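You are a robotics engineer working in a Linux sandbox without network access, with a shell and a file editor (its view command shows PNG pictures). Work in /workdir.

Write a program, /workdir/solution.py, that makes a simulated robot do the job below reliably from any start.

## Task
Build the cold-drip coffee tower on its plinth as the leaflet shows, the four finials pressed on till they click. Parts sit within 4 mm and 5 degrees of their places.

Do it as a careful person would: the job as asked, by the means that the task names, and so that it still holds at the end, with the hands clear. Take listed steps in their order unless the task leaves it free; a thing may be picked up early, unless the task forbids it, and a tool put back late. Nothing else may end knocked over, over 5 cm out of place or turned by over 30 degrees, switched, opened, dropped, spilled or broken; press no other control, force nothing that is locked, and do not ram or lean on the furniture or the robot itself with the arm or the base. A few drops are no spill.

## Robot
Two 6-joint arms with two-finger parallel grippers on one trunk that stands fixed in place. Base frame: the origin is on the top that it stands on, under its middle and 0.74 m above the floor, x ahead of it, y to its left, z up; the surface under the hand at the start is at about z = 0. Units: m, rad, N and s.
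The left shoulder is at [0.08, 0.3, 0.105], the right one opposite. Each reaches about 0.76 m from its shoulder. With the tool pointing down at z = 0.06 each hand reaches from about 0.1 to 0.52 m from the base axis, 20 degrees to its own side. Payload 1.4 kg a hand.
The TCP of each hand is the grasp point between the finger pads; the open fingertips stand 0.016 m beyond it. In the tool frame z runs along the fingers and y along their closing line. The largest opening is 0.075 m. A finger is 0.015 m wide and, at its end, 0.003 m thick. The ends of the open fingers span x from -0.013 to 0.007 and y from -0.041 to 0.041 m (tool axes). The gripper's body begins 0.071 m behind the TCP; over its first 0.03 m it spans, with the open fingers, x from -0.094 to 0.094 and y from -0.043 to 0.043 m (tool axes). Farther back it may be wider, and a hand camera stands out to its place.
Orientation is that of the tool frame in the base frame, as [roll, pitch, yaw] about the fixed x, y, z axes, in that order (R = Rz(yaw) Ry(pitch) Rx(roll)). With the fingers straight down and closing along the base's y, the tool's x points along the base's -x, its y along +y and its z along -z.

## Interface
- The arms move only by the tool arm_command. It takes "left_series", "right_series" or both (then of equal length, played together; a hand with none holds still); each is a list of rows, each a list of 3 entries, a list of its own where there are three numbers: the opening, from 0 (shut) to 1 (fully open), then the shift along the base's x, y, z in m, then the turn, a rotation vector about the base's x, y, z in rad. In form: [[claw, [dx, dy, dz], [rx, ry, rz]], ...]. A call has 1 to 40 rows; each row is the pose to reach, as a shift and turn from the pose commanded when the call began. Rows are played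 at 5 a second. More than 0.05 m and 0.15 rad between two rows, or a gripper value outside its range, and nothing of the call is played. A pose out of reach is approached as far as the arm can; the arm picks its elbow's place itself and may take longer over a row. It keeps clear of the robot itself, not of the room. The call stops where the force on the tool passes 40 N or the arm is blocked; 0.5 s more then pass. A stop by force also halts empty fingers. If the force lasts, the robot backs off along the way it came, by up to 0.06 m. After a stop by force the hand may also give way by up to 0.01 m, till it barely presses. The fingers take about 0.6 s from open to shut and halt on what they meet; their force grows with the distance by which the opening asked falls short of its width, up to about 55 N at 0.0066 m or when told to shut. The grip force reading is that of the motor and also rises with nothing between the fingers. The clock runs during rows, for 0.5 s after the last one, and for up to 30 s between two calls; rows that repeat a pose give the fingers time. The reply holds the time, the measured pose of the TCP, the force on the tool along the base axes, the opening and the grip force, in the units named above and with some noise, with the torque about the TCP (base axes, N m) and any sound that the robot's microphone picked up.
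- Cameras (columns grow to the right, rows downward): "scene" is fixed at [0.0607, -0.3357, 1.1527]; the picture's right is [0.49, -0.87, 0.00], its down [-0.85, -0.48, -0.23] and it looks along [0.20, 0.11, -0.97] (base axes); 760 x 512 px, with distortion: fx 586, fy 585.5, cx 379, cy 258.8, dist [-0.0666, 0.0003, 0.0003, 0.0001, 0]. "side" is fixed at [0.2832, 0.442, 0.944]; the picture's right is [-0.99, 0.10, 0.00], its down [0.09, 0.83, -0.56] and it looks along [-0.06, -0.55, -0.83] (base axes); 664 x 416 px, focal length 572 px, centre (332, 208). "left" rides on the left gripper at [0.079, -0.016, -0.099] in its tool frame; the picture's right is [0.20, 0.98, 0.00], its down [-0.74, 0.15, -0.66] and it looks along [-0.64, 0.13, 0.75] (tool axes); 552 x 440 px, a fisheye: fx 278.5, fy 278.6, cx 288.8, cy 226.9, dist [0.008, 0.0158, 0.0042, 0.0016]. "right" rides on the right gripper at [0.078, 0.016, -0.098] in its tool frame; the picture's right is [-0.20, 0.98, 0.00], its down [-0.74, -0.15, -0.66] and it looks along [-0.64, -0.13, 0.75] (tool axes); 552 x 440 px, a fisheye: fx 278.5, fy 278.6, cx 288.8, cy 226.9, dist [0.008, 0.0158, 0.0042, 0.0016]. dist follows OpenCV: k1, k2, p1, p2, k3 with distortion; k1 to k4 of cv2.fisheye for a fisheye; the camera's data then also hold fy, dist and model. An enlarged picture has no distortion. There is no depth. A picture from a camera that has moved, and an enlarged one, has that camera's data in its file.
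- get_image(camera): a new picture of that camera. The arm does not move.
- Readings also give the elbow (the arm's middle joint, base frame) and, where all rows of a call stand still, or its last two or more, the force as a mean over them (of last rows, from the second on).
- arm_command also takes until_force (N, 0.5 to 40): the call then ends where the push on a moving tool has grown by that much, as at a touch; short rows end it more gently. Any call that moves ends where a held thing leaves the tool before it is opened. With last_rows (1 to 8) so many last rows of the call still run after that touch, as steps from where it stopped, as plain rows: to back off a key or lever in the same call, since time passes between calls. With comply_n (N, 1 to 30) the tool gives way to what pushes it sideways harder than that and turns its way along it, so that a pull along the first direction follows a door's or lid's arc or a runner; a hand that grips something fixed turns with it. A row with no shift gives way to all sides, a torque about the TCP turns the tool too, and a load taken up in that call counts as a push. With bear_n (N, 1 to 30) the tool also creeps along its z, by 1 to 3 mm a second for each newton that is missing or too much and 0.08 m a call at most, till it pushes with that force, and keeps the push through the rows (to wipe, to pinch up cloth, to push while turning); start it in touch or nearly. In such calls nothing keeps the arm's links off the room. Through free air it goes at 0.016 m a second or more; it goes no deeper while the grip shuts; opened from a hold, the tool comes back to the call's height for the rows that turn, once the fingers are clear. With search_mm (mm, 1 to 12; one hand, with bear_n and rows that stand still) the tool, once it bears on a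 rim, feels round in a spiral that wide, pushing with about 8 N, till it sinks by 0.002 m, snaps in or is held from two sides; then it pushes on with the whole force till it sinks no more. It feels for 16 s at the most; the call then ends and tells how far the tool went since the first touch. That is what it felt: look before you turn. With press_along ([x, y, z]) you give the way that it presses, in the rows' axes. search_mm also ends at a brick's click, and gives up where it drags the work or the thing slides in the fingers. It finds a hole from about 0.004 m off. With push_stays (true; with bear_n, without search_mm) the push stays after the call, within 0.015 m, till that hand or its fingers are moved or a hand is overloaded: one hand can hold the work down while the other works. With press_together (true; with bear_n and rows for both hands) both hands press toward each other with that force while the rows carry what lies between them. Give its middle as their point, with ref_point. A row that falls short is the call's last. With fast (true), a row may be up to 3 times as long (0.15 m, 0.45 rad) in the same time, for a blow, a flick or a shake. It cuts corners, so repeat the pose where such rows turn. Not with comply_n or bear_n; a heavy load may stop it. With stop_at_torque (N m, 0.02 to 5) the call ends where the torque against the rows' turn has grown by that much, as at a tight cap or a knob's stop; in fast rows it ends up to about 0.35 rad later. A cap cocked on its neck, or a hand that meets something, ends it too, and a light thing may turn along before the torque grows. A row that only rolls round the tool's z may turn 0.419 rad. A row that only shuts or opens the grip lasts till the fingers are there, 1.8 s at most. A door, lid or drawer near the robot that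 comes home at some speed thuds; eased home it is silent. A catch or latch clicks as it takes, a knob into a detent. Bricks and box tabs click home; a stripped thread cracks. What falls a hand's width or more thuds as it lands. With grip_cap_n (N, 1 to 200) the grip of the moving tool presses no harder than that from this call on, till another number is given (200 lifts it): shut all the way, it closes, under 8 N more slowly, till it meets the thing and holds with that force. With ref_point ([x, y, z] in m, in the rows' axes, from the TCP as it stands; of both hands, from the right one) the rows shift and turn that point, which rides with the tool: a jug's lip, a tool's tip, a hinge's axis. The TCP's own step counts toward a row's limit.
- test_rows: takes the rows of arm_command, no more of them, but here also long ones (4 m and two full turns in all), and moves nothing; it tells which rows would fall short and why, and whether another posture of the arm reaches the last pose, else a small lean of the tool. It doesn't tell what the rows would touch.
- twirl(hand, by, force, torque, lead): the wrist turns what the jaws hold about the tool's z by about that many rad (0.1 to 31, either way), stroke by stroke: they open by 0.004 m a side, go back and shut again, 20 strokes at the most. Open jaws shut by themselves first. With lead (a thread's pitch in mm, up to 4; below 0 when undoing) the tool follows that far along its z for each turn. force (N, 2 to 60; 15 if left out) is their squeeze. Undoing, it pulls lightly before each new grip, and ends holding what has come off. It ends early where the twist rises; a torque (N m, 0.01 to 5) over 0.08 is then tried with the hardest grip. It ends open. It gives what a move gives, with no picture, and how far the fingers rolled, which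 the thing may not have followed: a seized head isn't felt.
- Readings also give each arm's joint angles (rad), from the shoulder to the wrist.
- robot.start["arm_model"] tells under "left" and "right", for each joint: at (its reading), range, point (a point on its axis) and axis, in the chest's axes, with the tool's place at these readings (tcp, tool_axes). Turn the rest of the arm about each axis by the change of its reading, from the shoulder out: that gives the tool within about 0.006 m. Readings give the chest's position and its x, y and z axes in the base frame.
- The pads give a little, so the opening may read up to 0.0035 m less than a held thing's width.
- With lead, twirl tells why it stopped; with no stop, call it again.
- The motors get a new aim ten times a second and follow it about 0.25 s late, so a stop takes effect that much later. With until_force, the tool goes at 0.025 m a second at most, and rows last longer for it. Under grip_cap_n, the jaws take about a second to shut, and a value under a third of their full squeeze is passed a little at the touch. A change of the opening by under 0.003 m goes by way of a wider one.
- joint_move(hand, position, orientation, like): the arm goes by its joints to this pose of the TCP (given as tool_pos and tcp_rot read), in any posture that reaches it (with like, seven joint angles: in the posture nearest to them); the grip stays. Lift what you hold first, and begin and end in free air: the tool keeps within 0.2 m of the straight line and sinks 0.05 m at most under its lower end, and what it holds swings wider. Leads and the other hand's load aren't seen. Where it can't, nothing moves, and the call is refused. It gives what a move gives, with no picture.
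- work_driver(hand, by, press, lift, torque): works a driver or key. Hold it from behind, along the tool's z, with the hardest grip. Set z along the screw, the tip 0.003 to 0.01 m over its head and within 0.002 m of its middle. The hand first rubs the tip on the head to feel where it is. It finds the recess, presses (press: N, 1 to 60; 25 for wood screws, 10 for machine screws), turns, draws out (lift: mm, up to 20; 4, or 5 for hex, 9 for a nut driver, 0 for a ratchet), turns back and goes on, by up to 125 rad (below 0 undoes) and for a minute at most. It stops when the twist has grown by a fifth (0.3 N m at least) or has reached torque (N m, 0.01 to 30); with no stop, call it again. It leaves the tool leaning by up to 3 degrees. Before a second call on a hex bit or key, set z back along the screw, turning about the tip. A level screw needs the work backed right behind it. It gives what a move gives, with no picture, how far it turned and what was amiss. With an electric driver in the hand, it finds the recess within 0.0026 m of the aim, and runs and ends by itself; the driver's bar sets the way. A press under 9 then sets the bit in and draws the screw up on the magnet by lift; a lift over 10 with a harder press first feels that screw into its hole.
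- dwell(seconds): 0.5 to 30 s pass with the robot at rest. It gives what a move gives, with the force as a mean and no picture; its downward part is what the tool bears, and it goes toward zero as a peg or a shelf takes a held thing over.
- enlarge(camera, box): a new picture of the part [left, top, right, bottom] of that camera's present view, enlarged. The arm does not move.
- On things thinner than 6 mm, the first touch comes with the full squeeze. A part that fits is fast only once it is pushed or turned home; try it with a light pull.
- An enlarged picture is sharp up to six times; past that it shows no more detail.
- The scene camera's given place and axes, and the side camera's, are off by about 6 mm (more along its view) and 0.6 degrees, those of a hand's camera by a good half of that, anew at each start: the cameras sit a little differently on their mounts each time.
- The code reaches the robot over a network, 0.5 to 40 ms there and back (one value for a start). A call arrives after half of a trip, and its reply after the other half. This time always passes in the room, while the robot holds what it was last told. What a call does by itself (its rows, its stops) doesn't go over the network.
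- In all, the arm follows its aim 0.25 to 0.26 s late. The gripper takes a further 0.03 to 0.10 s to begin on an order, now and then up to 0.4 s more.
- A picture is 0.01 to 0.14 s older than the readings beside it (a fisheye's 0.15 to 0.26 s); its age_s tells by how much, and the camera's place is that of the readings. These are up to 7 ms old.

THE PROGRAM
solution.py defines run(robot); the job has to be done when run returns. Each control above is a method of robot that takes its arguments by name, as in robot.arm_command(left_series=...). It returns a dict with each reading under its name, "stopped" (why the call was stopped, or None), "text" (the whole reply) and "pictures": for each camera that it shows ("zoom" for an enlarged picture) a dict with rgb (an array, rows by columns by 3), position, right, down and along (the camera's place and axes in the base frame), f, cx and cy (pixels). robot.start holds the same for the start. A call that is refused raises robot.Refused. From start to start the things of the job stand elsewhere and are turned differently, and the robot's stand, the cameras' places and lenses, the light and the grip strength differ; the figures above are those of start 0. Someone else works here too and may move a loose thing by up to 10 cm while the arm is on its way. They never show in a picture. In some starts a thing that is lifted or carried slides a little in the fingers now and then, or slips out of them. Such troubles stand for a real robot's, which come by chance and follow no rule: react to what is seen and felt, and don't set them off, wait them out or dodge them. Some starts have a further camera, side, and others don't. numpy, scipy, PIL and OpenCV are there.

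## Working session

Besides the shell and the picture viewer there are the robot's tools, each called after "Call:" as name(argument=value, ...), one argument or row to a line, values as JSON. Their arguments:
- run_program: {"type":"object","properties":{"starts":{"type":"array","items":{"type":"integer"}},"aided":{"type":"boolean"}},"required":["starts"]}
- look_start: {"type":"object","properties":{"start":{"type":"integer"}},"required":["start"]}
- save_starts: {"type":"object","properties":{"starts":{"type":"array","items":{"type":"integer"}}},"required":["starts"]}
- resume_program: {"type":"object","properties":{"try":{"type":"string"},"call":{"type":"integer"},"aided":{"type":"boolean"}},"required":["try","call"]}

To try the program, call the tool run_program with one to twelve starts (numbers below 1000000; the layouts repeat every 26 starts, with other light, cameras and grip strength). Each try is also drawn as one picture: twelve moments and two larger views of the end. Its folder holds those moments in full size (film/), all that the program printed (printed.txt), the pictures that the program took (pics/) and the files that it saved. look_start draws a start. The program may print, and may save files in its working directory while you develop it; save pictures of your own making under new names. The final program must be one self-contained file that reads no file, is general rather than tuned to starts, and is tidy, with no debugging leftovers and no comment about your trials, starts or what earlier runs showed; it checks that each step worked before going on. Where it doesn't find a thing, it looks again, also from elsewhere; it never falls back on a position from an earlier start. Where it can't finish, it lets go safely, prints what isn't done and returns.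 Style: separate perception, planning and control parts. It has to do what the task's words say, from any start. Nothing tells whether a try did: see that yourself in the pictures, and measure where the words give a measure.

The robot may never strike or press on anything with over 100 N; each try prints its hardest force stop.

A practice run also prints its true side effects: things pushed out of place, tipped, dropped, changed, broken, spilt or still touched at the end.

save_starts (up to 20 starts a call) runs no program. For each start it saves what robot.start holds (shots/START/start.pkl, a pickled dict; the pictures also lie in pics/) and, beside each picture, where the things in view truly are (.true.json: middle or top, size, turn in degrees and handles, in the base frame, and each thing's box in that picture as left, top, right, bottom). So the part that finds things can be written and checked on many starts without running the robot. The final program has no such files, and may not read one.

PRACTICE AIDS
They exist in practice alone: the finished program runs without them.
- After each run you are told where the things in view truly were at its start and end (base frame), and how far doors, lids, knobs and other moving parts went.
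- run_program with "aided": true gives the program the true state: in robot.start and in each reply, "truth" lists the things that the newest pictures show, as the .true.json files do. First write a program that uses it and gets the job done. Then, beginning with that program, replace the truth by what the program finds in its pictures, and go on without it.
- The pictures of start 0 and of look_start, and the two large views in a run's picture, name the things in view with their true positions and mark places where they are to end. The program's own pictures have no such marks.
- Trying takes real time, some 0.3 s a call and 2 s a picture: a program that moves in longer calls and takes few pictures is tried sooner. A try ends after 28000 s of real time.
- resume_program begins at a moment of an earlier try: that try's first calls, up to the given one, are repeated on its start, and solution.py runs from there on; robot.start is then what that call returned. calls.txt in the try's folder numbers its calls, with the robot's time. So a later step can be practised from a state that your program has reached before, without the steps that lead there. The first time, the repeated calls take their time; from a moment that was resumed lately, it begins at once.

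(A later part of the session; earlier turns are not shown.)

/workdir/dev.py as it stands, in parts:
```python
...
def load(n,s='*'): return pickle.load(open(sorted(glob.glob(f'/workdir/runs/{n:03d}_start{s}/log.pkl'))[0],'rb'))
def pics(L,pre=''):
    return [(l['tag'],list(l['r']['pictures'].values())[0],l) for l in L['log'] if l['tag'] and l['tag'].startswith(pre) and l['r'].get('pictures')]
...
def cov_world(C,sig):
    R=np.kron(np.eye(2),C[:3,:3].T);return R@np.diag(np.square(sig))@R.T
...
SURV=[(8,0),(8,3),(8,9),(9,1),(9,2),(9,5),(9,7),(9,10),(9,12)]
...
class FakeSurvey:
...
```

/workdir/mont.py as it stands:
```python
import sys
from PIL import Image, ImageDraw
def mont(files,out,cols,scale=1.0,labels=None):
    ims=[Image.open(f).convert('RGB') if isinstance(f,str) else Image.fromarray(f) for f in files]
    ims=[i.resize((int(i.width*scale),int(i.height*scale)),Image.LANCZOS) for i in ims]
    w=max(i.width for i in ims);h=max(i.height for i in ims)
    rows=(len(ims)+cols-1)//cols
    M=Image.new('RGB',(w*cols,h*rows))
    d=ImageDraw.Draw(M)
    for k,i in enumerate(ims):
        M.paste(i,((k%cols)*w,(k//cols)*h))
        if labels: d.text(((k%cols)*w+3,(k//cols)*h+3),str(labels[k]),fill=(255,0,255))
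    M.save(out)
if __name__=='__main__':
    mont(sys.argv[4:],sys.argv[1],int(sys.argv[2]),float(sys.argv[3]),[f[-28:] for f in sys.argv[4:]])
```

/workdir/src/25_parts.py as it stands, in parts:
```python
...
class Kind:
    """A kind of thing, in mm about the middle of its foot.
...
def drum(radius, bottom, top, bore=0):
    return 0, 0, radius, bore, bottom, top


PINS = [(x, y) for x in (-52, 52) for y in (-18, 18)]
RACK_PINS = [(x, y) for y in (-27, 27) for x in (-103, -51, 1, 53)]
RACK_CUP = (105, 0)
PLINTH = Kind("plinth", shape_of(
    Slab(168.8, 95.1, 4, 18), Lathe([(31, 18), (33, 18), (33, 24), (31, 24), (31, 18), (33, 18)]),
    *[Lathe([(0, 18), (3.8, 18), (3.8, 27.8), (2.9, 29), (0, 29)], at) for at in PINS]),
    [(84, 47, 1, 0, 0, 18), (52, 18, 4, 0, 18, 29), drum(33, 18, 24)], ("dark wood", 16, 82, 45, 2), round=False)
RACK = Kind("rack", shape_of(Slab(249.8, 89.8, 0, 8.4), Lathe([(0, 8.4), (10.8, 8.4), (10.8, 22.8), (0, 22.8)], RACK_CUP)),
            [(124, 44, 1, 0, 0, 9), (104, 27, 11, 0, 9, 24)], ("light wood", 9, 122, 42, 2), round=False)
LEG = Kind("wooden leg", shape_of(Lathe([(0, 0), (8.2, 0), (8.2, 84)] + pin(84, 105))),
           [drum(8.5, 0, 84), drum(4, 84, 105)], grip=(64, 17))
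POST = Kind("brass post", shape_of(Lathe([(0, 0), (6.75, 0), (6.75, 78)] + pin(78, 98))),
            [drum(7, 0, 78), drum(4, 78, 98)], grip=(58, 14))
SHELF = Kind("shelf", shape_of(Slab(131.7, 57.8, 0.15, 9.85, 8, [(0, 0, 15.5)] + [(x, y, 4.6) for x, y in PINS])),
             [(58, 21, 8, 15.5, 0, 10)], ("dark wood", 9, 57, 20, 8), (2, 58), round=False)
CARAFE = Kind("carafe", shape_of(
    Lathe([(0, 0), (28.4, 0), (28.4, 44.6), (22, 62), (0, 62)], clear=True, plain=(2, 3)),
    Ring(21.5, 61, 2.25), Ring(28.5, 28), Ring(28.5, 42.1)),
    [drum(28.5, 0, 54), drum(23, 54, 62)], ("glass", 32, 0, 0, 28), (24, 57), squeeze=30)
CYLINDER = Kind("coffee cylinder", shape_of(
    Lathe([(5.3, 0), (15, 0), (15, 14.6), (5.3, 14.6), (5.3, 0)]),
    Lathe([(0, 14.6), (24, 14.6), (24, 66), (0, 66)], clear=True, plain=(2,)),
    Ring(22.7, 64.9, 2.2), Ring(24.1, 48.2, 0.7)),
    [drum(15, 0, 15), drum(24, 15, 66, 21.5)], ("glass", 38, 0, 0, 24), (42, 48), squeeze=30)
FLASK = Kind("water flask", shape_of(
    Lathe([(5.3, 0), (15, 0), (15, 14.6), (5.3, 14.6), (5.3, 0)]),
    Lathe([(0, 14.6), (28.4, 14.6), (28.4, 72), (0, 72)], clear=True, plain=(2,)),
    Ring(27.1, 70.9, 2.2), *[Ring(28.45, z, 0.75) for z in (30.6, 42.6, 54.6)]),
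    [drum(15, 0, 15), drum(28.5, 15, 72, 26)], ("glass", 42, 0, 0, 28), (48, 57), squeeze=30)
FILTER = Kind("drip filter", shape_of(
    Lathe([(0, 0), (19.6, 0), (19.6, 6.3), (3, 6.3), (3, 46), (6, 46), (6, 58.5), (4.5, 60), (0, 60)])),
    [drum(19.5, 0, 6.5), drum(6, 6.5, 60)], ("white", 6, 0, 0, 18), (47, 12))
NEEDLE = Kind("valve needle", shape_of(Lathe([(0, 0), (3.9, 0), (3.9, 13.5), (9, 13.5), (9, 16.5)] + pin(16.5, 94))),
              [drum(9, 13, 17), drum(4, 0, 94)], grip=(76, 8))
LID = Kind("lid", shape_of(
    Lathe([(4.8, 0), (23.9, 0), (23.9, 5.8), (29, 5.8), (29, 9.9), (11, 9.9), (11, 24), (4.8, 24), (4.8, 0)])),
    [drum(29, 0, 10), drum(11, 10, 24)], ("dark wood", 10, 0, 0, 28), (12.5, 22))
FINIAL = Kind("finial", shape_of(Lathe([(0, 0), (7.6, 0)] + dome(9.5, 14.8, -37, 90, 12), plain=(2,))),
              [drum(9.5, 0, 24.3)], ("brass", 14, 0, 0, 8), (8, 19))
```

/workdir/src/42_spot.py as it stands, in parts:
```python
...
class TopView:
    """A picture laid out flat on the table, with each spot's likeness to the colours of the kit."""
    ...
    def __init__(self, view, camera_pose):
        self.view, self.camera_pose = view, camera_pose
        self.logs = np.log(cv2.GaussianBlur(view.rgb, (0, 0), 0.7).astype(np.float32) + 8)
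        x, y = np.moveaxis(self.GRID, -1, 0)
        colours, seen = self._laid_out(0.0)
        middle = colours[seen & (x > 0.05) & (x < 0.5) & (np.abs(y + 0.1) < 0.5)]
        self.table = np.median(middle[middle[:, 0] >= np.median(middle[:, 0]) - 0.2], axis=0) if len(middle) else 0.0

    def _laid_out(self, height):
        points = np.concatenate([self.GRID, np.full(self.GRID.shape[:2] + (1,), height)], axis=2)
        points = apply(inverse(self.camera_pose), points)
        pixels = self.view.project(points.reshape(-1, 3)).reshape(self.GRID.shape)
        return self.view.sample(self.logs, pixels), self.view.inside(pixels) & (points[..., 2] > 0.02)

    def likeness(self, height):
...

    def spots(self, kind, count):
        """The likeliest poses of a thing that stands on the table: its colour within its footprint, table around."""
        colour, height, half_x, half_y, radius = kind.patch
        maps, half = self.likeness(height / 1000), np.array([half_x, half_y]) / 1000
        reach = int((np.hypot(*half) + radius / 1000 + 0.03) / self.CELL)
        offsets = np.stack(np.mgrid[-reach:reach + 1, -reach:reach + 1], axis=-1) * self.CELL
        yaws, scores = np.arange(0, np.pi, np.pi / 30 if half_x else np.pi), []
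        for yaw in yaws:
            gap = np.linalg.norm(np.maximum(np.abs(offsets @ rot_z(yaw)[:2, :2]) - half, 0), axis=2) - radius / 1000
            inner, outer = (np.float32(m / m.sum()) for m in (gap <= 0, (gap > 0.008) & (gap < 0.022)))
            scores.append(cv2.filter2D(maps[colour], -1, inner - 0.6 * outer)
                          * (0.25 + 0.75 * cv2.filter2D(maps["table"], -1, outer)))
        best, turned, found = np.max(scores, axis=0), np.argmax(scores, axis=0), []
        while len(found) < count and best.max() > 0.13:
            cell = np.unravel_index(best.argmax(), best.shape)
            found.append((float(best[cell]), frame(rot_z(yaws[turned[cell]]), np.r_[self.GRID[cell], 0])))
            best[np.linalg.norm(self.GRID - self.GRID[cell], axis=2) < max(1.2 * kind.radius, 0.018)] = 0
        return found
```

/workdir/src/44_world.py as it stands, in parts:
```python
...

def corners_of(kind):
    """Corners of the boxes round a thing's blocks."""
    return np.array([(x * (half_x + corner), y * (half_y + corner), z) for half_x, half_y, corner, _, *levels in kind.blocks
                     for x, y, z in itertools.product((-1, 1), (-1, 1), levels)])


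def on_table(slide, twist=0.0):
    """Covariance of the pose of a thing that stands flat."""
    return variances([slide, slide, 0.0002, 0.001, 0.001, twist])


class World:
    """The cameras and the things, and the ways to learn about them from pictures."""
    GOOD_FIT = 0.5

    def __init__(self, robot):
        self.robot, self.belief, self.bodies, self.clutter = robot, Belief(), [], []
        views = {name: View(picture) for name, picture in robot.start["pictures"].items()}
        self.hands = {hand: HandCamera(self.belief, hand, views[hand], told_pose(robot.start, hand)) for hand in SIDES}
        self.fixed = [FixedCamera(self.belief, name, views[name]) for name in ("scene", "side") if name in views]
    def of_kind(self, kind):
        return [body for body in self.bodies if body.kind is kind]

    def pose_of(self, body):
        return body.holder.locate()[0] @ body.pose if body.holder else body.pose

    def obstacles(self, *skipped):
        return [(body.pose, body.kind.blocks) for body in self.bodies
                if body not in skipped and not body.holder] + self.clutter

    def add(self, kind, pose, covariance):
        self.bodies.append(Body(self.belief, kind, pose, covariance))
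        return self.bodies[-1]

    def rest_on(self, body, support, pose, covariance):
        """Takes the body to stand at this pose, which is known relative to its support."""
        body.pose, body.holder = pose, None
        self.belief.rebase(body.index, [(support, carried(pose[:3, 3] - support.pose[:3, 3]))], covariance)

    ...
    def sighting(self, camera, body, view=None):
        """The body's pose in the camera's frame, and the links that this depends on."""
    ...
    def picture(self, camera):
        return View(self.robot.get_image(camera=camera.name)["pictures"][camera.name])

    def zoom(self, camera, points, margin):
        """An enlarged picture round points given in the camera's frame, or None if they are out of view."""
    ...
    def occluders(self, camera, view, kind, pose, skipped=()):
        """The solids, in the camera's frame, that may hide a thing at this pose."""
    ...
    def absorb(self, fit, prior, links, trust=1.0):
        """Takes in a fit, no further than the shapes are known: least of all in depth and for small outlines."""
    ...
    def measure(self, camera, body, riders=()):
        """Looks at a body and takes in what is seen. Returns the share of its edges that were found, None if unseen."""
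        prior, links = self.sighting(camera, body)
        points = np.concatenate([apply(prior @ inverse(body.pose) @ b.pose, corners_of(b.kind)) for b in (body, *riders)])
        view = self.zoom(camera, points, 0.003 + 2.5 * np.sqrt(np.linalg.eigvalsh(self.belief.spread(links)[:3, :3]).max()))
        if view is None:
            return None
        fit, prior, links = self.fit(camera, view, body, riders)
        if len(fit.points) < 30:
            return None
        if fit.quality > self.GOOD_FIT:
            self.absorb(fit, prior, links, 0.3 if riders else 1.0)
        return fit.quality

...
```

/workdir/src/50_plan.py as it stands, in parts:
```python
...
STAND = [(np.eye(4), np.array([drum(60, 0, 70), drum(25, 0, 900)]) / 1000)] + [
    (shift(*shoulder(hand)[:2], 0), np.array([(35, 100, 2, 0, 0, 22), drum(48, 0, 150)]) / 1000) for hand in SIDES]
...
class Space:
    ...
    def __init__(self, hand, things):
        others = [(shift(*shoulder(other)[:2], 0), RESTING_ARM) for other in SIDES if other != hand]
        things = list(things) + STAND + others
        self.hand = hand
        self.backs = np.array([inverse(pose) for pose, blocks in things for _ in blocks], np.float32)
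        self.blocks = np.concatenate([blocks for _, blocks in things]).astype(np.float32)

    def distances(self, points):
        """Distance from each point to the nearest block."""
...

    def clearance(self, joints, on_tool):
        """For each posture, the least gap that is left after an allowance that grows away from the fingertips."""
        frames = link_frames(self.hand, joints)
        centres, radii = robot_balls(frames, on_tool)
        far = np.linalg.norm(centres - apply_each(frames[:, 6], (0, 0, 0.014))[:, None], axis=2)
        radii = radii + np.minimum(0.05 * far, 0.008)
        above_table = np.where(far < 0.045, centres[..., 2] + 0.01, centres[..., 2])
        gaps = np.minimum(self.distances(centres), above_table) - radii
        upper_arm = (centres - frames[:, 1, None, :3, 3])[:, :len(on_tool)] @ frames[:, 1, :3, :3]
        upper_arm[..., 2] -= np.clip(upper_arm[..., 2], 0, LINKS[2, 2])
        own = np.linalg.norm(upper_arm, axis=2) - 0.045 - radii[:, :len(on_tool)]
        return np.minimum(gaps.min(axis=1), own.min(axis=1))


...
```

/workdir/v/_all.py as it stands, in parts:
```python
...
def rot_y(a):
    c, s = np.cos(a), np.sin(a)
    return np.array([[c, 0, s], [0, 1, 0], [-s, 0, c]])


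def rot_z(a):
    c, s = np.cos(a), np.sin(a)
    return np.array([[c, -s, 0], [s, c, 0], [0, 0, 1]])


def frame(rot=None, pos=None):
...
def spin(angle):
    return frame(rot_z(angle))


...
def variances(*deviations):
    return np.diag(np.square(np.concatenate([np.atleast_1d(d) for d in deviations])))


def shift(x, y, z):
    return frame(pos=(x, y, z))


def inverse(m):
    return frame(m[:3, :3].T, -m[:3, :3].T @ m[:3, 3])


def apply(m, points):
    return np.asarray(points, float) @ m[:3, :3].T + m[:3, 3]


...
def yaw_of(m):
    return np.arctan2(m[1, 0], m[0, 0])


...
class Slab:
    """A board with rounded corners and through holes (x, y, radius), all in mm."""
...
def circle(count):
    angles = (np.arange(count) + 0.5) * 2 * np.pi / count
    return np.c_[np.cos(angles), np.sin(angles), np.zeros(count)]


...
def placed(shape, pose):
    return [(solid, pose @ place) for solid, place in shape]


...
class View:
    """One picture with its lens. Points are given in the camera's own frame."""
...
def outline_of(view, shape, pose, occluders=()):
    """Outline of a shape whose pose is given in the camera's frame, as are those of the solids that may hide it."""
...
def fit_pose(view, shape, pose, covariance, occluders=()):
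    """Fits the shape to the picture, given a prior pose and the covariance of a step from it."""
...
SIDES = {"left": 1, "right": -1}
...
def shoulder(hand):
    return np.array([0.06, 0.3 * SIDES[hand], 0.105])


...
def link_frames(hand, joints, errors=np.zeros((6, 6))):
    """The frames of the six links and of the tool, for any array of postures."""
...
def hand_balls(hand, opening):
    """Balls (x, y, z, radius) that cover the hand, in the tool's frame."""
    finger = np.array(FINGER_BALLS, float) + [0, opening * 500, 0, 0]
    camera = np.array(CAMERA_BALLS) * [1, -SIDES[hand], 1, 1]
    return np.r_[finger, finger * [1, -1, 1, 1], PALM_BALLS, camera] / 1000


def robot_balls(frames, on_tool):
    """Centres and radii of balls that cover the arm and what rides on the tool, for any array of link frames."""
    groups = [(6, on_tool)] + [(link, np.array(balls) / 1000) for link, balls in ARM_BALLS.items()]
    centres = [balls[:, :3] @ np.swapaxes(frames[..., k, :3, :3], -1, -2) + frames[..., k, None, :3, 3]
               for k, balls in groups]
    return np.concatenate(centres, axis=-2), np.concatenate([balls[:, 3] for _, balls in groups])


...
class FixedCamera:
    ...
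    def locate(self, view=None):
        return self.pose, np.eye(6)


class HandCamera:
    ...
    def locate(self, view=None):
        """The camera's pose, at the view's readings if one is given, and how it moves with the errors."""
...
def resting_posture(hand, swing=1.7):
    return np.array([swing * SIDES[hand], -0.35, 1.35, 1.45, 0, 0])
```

View /workdir/v/a.png

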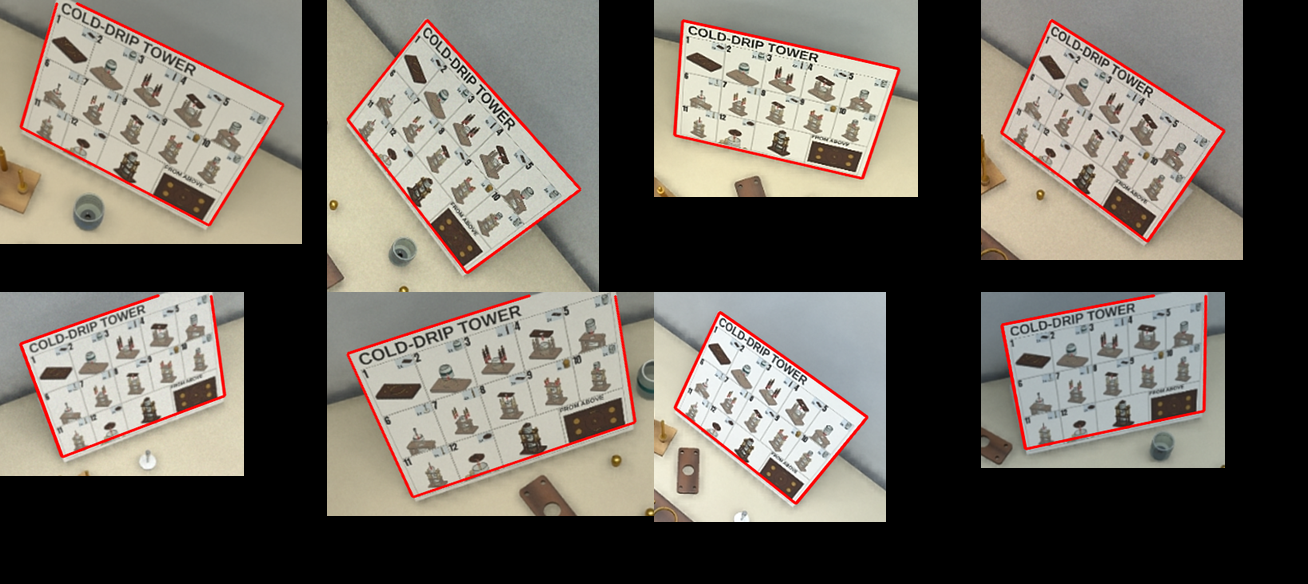

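```bash
cd /workdir && cat > g11.py <<'E'
from dev import *
PL=pickle.load(open('v/pl.pkl','rb'))
def make(w,h,a): return [(Slab(h,w,-.1,.1),frame(rot_y(np.radians(a)-np.pi/2))@shift(h/2000,0,0))]
V=[]
for run,s in SURV:
    if s in(7,2,12): continue
    L=load(run,s);B=PL[s]@spin(np.pi/2)
    if B[0,0]<0: B=B@spin(np.pi)
    for t in ('scene 1.7','side'): V.append((View(pics(L,t)[0][1]),B))
for w,h,a in ((430,300,35),(430,300,32),(430,300,38),(424,300,35),(436,306,35),(430,294,35),(420,297,35)):
    o=[];d=[]
    for v,B in V:
        C=v.told_pose;f=fit_pose(v,make(w,h,a),inverse(C)@B@shift(.252,0,0),cov_world(C,[.02,.03,.004,.005,.005,.04]))
        f=fit_pose(v,make(w,h,a),f.pose,cov_world(C,[.005,.005,.004,.005,.005,.01]));o.append(f.quality);d.append((inverse(B)@C@f.pose)[:3,3])
    print(w,h,a,np.round(o,2),np.mean(o).round(3),np.median(d,0))
E
python3 g11.py
```

```text
430 300 35 [0.96 0.83 0.93 0.43 1.   0.97 0.93 0.85 0.96 0.92 0.94 0.96] 0.889 [ 0.2651  0.0015 -0.018 ]
430 300 32 [1.   1.   0.99 0.47 1.   0.99 0.99 1.   1.   0.99 0.99 0.98] 0.949 [ 0.2624 -0.0013 -0.0083]
430 300 38 [0.85 0.52 0.88 0.41 0.66 0.78 0.9  0.76 0.88 0.86 0.9  0.85] 0.771 [ 0.2617  0.0033 -0.0203]
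424 300 35 [0.89 0.6  0.9  0.43 0.87 0.94 0.89 0.85 0.88 0.88 0.89 0.94] 0.83 [ 0.2643 -0.0011 -0.014 ]
436 306 35 [0.93 0.65 0.93 0.43 0.61 0.81 0.94 0.87 0.92 0.96 0.94 0.97] 0.829 [ 0.2702 -0.0006 -0.0295]
430 294 35 [0.94 0.75 0.92 0.41 1.   0.93 0.93 0.81 0.93 0.82 0.94 0.89] 0.856 [ 0.2599 -0.0018 -0.0017]
420 297 35 [0.92 0.76 0.89 0.42 0.87 0.93 0.89 0.83 0.92 0.85 0.9  0.93] 0.843 [ 0.2629 -0.0034 -0.0075]
```

```bash
cd /workdir && cat >> src/25_parts.py <<'E'
LEAFLET = Kind("leaflet", [(Slab(298, 430, -0.1, 0.1), frame(rot_y(-np.pi / 2), (0, 0, 0.149)))],
               [(3, 215, 2, 0, 0, 298)], round=False)
LEAFLET_LEAN = 0.535

STOCK = {PLINTH: 1, RACK: 1, SHELF: 2, CARAFE: 1, CYLINDER: 1, FLASK: 1, FILTER: 1, LID: 1, FINIAL: 4}
ON_RACK = [(LEG if y < 0 else POST, shift(x / 1000, y / 1000, 0.009)) for x, y in RACK_PINS] + [
    (NEEDLE, shift(RACK_CUP[0] / 1000, RACK_CUP[1] / 1000, 0.0098))]
E
cat > src/46_find.py <<'E'
# ---------------------------------------------------------------- perception: finding what is missing

class Finder:
    """Finds the kit's things in wide pictures, and maps the bare table and whatever else stands on it."""

    def __init__(self, world):
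        self.world = world
        self.bare, self.covered = np.zeros((2,) + TopView.GRID.shape[:2], bool)

    def missing(self):
        return {kind: count - len(self.world.of_kind(kind)) for kind, count in STOCK.items()
                if len(self.world.of_kind(kind)) < count}

    def scan(self, camera, least_quality):
        view = self.world.picture(camera)
        top = TopView(view, camera.locate(view)[0])
        for kind in STOCK:
            for _, pose in top.spots(kind, STOCK[kind] + 5) if kind in self.missing() else ():
                if kind in self.missing() and not self._taken(kind, pose):
                    self._try(camera, kind, pose, least_quality)
            if self.world.of_kind(PLINTH) and not self.world.of_kind(LEAFLET) and camera.name not in SIDES:
                self._add_leaflet(camera, view)
        if camera.name not in SIDES:
            self._map(top)

    def _taken(self, kind, pose):
        points = apply(pose, [(0, 0, 0.005), (0, 0, kind.height / 2)])
        return any(block_distances(points, [(body.pose, body.kind.blocks * [1, 1, 1, 0, 1, 1])]).min() < 0.003
                   for body in self.world.bodies if not body.holder)

    def _try(self, camera, kind, pose, least_quality):
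        """Looks closely at a spot and, if a missing thing of this colour stands there, adds it."""
        world = self.world
        view = world.zoom(camera, apply(inverse(camera.locate()[0]) @ pose, corners_of(kind)), 0.025 if kind is RACK else 0.015)
        if view is None:
            return
        back, fits = inverse(camera.locate(view)[0]), []
        axes = block_diag(back[:3, :3], back[:3, :3])
        for rival in (CARAFE, CYLINDER, FLASK) if kind.patch[0] == "glass" else (kind,):
            shape = rival.shape + [solid for rider, at in ON_RACK * (kind is RACK) for solid in placed(rider.shape, at)]
            spread = axes @ variances([0.006, 0.006, 0.005, 0.008, 0.008, 0 if kind.round else 0.05]) @ axes.T
            for prior in (back @ pose, back @ pose @ spin(np.pi))[:1 + (kind is RACK)]:
                fit = fit_pose(view, shape, prior, spread, world.occluders(camera, view, rival, prior))
                if len(fit.points) > 0.5 * len(outline_of(view, shape, prior).points):
                    fits.append((fit, rival))
        fit, kind = max(fits, key=lambda pair: pair[0].quality, default=(None, None))
        if kind in self.missing() and fit.quality > least_quality + 0.08 * (kind is FINIAL):
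            found = inverse(back) @ fit.pose
            body = world.add(kind, frame(rot_z(yaw_of(found)), found[:3, 3] * [1, 1, 0]), on_table(0.03, 0.1 * (not kind.round)))
            world.absorb(fit, *world.sighting(camera, body, view))
            for rider, at in ON_RACK * (kind is RACK):
                world.rest_on(world.add(rider, at, np.eye(6)), body, body.pose @ at, standing(0.0005))

    def _add_leaflet(self, camera, view):
        """The leaflet leans behind the plinth, on the side away from the robot."""
        plinth, back = self.world.of_kind(PLINTH)[0].pose, inverse(camera.locate(view)[0])
        pose = plinth @ spin(np.copysign(np.pi / 2, plinth[:2, 1] @ plinth[:2, 3])) @ frame(rot_y(LEAFLET_LEAN), (0.26, 0, 0))
        axes, pose = block_diag(back[:3, :3], back[:3, :3]), back @ pose
        for slide, twist in ((0.04, 0.1), (0.01, 0.02)):
            spread = axes @ variances([slide, slide, 0.004, 0.005, 0.005, twist]) @ axes.T
            fit = fit_pose(view, LEAFLET.shape, pose, spread)
            pose = fit.pose
        if fit.quality > 0.6:
            self.world.add(LEAFLET, inverse(back) @ pose, on_table(0.005, 0.01))

    def _map(self, top):
        """Notes where the table is bare, and where something covers it that is neither the robot nor a known thing."""
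        world = self.world
        shadows = [apply(pose, corners_of(blocks)) for pose, blocks in STAND] + [
            apply(world.pose_of(body), corners_of(body.kind.blocks)) for body in world.bodies]
        for camera in world.hands.values():
            centres, radii = robot_balls(link_frames(camera.name, camera.joints), hand_balls(camera.name, camera.opening))
            shadows += [centre + circle(8) * (radius + 0.035) for centre, radius in zip(centres, radii)]
        table, seen = top.likeness(0.0)["table"], top.seen
        self.bare |= cv2.blur(table, (2, 2)) > 0.5
        self.covered |= seen & ~top.shadow_of(shadows)
        other = (self.covered & ~self.bare).astype(np.uint8)
        beyond = cv2.morphologyEx(other, cv2.MORPH_OPEN, cv2.getStructuringElement(cv2.MORPH_ELLIPSE, (45, 45)))
        depth = cv2.distanceTransform(other, cv2.DIST_L2, 5) * top.CELL * (cv2.dilate(beyond, np.ones((9, 9))) == 0)
        depth *= np.min([np.linalg.norm(top.GRID - shoulder(hand)[:2], axis=2) for hand in SIDES], axis=0) < 0.7
        world.clutter = []
        while depth.max() > 0.008 and len(world.clutter) < 40:
            cell = np.unravel_index(depth.argmax(), depth.shape)
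            radius = depth[cell]
            world.clutter.append((shift(*top.GRID[cell], 0), np.array([drum(radius + 0.004, 0, 0.02 + 2 * radius)])))
            depth[np.linalg.norm(top.GRID - top.GRID[cell], axis=2) < 1.2 * radius + 0.006] = 0
E
python3 - <<'E'
import re
def sub(f,*pairs):
    s=open(f).read()
    for a,b in zip(pairs[::2],pairs[1::2]):
        assert a in s,(f,a);s=s.replace(a,b)
    open(f,'w').write(s)
open('/workdir/ed.py','w').write('''def sub(f,*pairs):
    f='/workdir/src/'+f if '/' not in f else f
    s=open(f).read()
    for a,b in zip(pairs[::2],pairs[1::2]):
        assert a in s,(f,a);s=s.replace(a,b)
    open(f,'w').write(s)
''')
from ed import sub
sub('42_spot.py','''        colours, seen = self._laid_out(0.0)
        middle = colours[seen &''','''        colours, self.seen = self._laid_out(0.0)
        middle = colours[self.seen &''','''    def spots(self''','''    def shadow_of(self, clouds):
        """The spots of the table that the hulls of these clouds of points hide from the camera."""
        eye, mask = self.camera_pose[:3, 3], np.zeros(self.GRID.shape[:2], np.uint8)
        for points in clouds:
            flat = eye + (points - eye) * eye[2] / np.maximum(eye[2] - points[:, 2:], 0.05)
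            cells = np.int32((flat[:, :2] - self.GRID[0, 0]) / self.CELL)[:, ::-1]
            cv2.fillConvexPoly(mask, cv2.convexHull(np.ascontiguousarray(cells)), 1)
        return cv2.dilate(mask, np.ones((7, 7))) > 0

    def spots(self''')
s=open('/workdir/src/44_world.py').read()
a=s.index('def corners_of');b=s.index('def on_table')
s=s[:a]+s[b:]
s=s.replace('corners_of(b.kind)','corners_of(b.kind.blocks)').replace('''class World:''','''def standing(slide):
    """Covariance of the pose of a part relative to its seat."""
    return variances([slide, slide, 0.0003, 0.005, 0.005, 0.0])


class World:''')
open('/workdir/src/44_world.py','w').write(s)
sub('46_find.py','corners_of(kind))','corners_of(kind.blocks))')
sub('25_parts.py','''PINS = [(x, y) for x in (-52''','''def corners_of(blocks):
    """Corners of the boxes round some blocks."""
    return np.array([(x * (half_x + corner), y * (half_y + corner), z) for half_x, half_y, corner, _, *levels in blocks
                     for x, y, z in itertools.product((-1, 1), (-1, 1), levels)])


def block_distances(points, things):
    """Distance from each point to the nearest of some things, each given by its pose and its blocks."""
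    backs = np.float32([back for pose, blocks in things for back in [inverse(pose)] * len(blocks)])
    half_x, half_y, corner, bore, bottom, top = np.float32(np.concatenate([blocks for _, blocks in things])).T
    x, y, z = (np.float32(points) @ backs[:, k, :3].T + backs[:, k, 3] for k in range(3))
    side = np.hypot(np.maximum(np.abs(x) - half_x, 0), np.maximum(np.abs(y) - half_y, 0)) - corner
    side, end = np.maximum(side, np.where(bore > 0, bore - np.hypot(x, y), -1)), np.maximum(bottom - z, z - top)
    return np.where((side > 0) & (end > 0), np.hypot(side, end), np.maximum(side, end)).min(axis=-1)


PINS = [(x, y) for x in (-52''')
s=open('/workdir/src/50_plan.py').read()
a=s.index('        things = list(things) + STAND');b=s.index('    def clearance')
s=s[:a]+'        self.hand, self.things = hand, list(things) + STAND + others\n\n'+s[b:]
s=s.replace('self.distances(centres)','block_distances(centres, self.things)')
open('/workdir/src/50_plan.py','w').write(s)
E
cat > g12.py <<'E'
from dev import *
ims=[]
for r,s in SURV:
    R=FakeSurvey(r,s);w=World(R);F=Finder(w);t0=time.time()
    for tag,sw in (('scene 1.7',1.7),('scene 0.0',0)):
        for h in SIDES: w.hands[h].joints=resting_posture(h,sw)
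        R.get_image=lambda camera,tag=tag:{'pictures':{camera:pics(R.L,tag)[0][1]}}
        F.scan(w.fixed[0],.72)
    print(s,R.n,round(time.time()-t0),{k.name:n for k,n in F.missing().items()},len(w.of_kind(LEAFLET)),len(w.clutter))
    im=np.zeros(F.bare.shape+(3,),np.uint8);im[F.covered]=(90,40,40);im[F.bare]=(200,200,180)
    for P,B in w.obstacles():
        for b in B:
            c=(apply(P,corners_of([b]))[:,:2]-TopView.GRID[0,0])/.003
            if b[0]: cv2.polylines(im,[cv2.convexHull(np.int32(c[:,::-1]).copy())],True,(0,0,255))
            else: cv2.circle(im,np.int32(c.mean(0)[::-1]).tolist(),int(b[2]/.003),(255,0,0) if any(P is x[0] for x in w.clutter) else (0,0,255))
    ims.append(im[::-1,::-1].copy())
    pickle.dump([(b.kind.name,b.pose) for b in w.bodies]+[('clutter',w.clutter)],open(f'v/world{s}.pkl','wb'))
mont(ims[:6],'v/a.png',3,.8)
E
python3 g12.py
```

```text
0 20 7 {'drip filter': 1} 1 32
3 18 8 {'shelf': 1} 1 24
9 20 7 {'shelf': 1} 1 40
1 25 8 {'water flask': 1, 'drip filter': 1} 1 29
2 41 11 {'coffee cylinder': 1, 'water flask': 1, 'lid': 1, 'finial': 1} 1 40
5 17 6 {'finial': 1} 1 24
7 36 8 {'plinth': 1, 'lid': 1, 'finial': 2} 0 40
10 22 5 {'finial': 1} 1 21
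12 23 6 {'carafe': 1, 'lid': 1} 1 40
```

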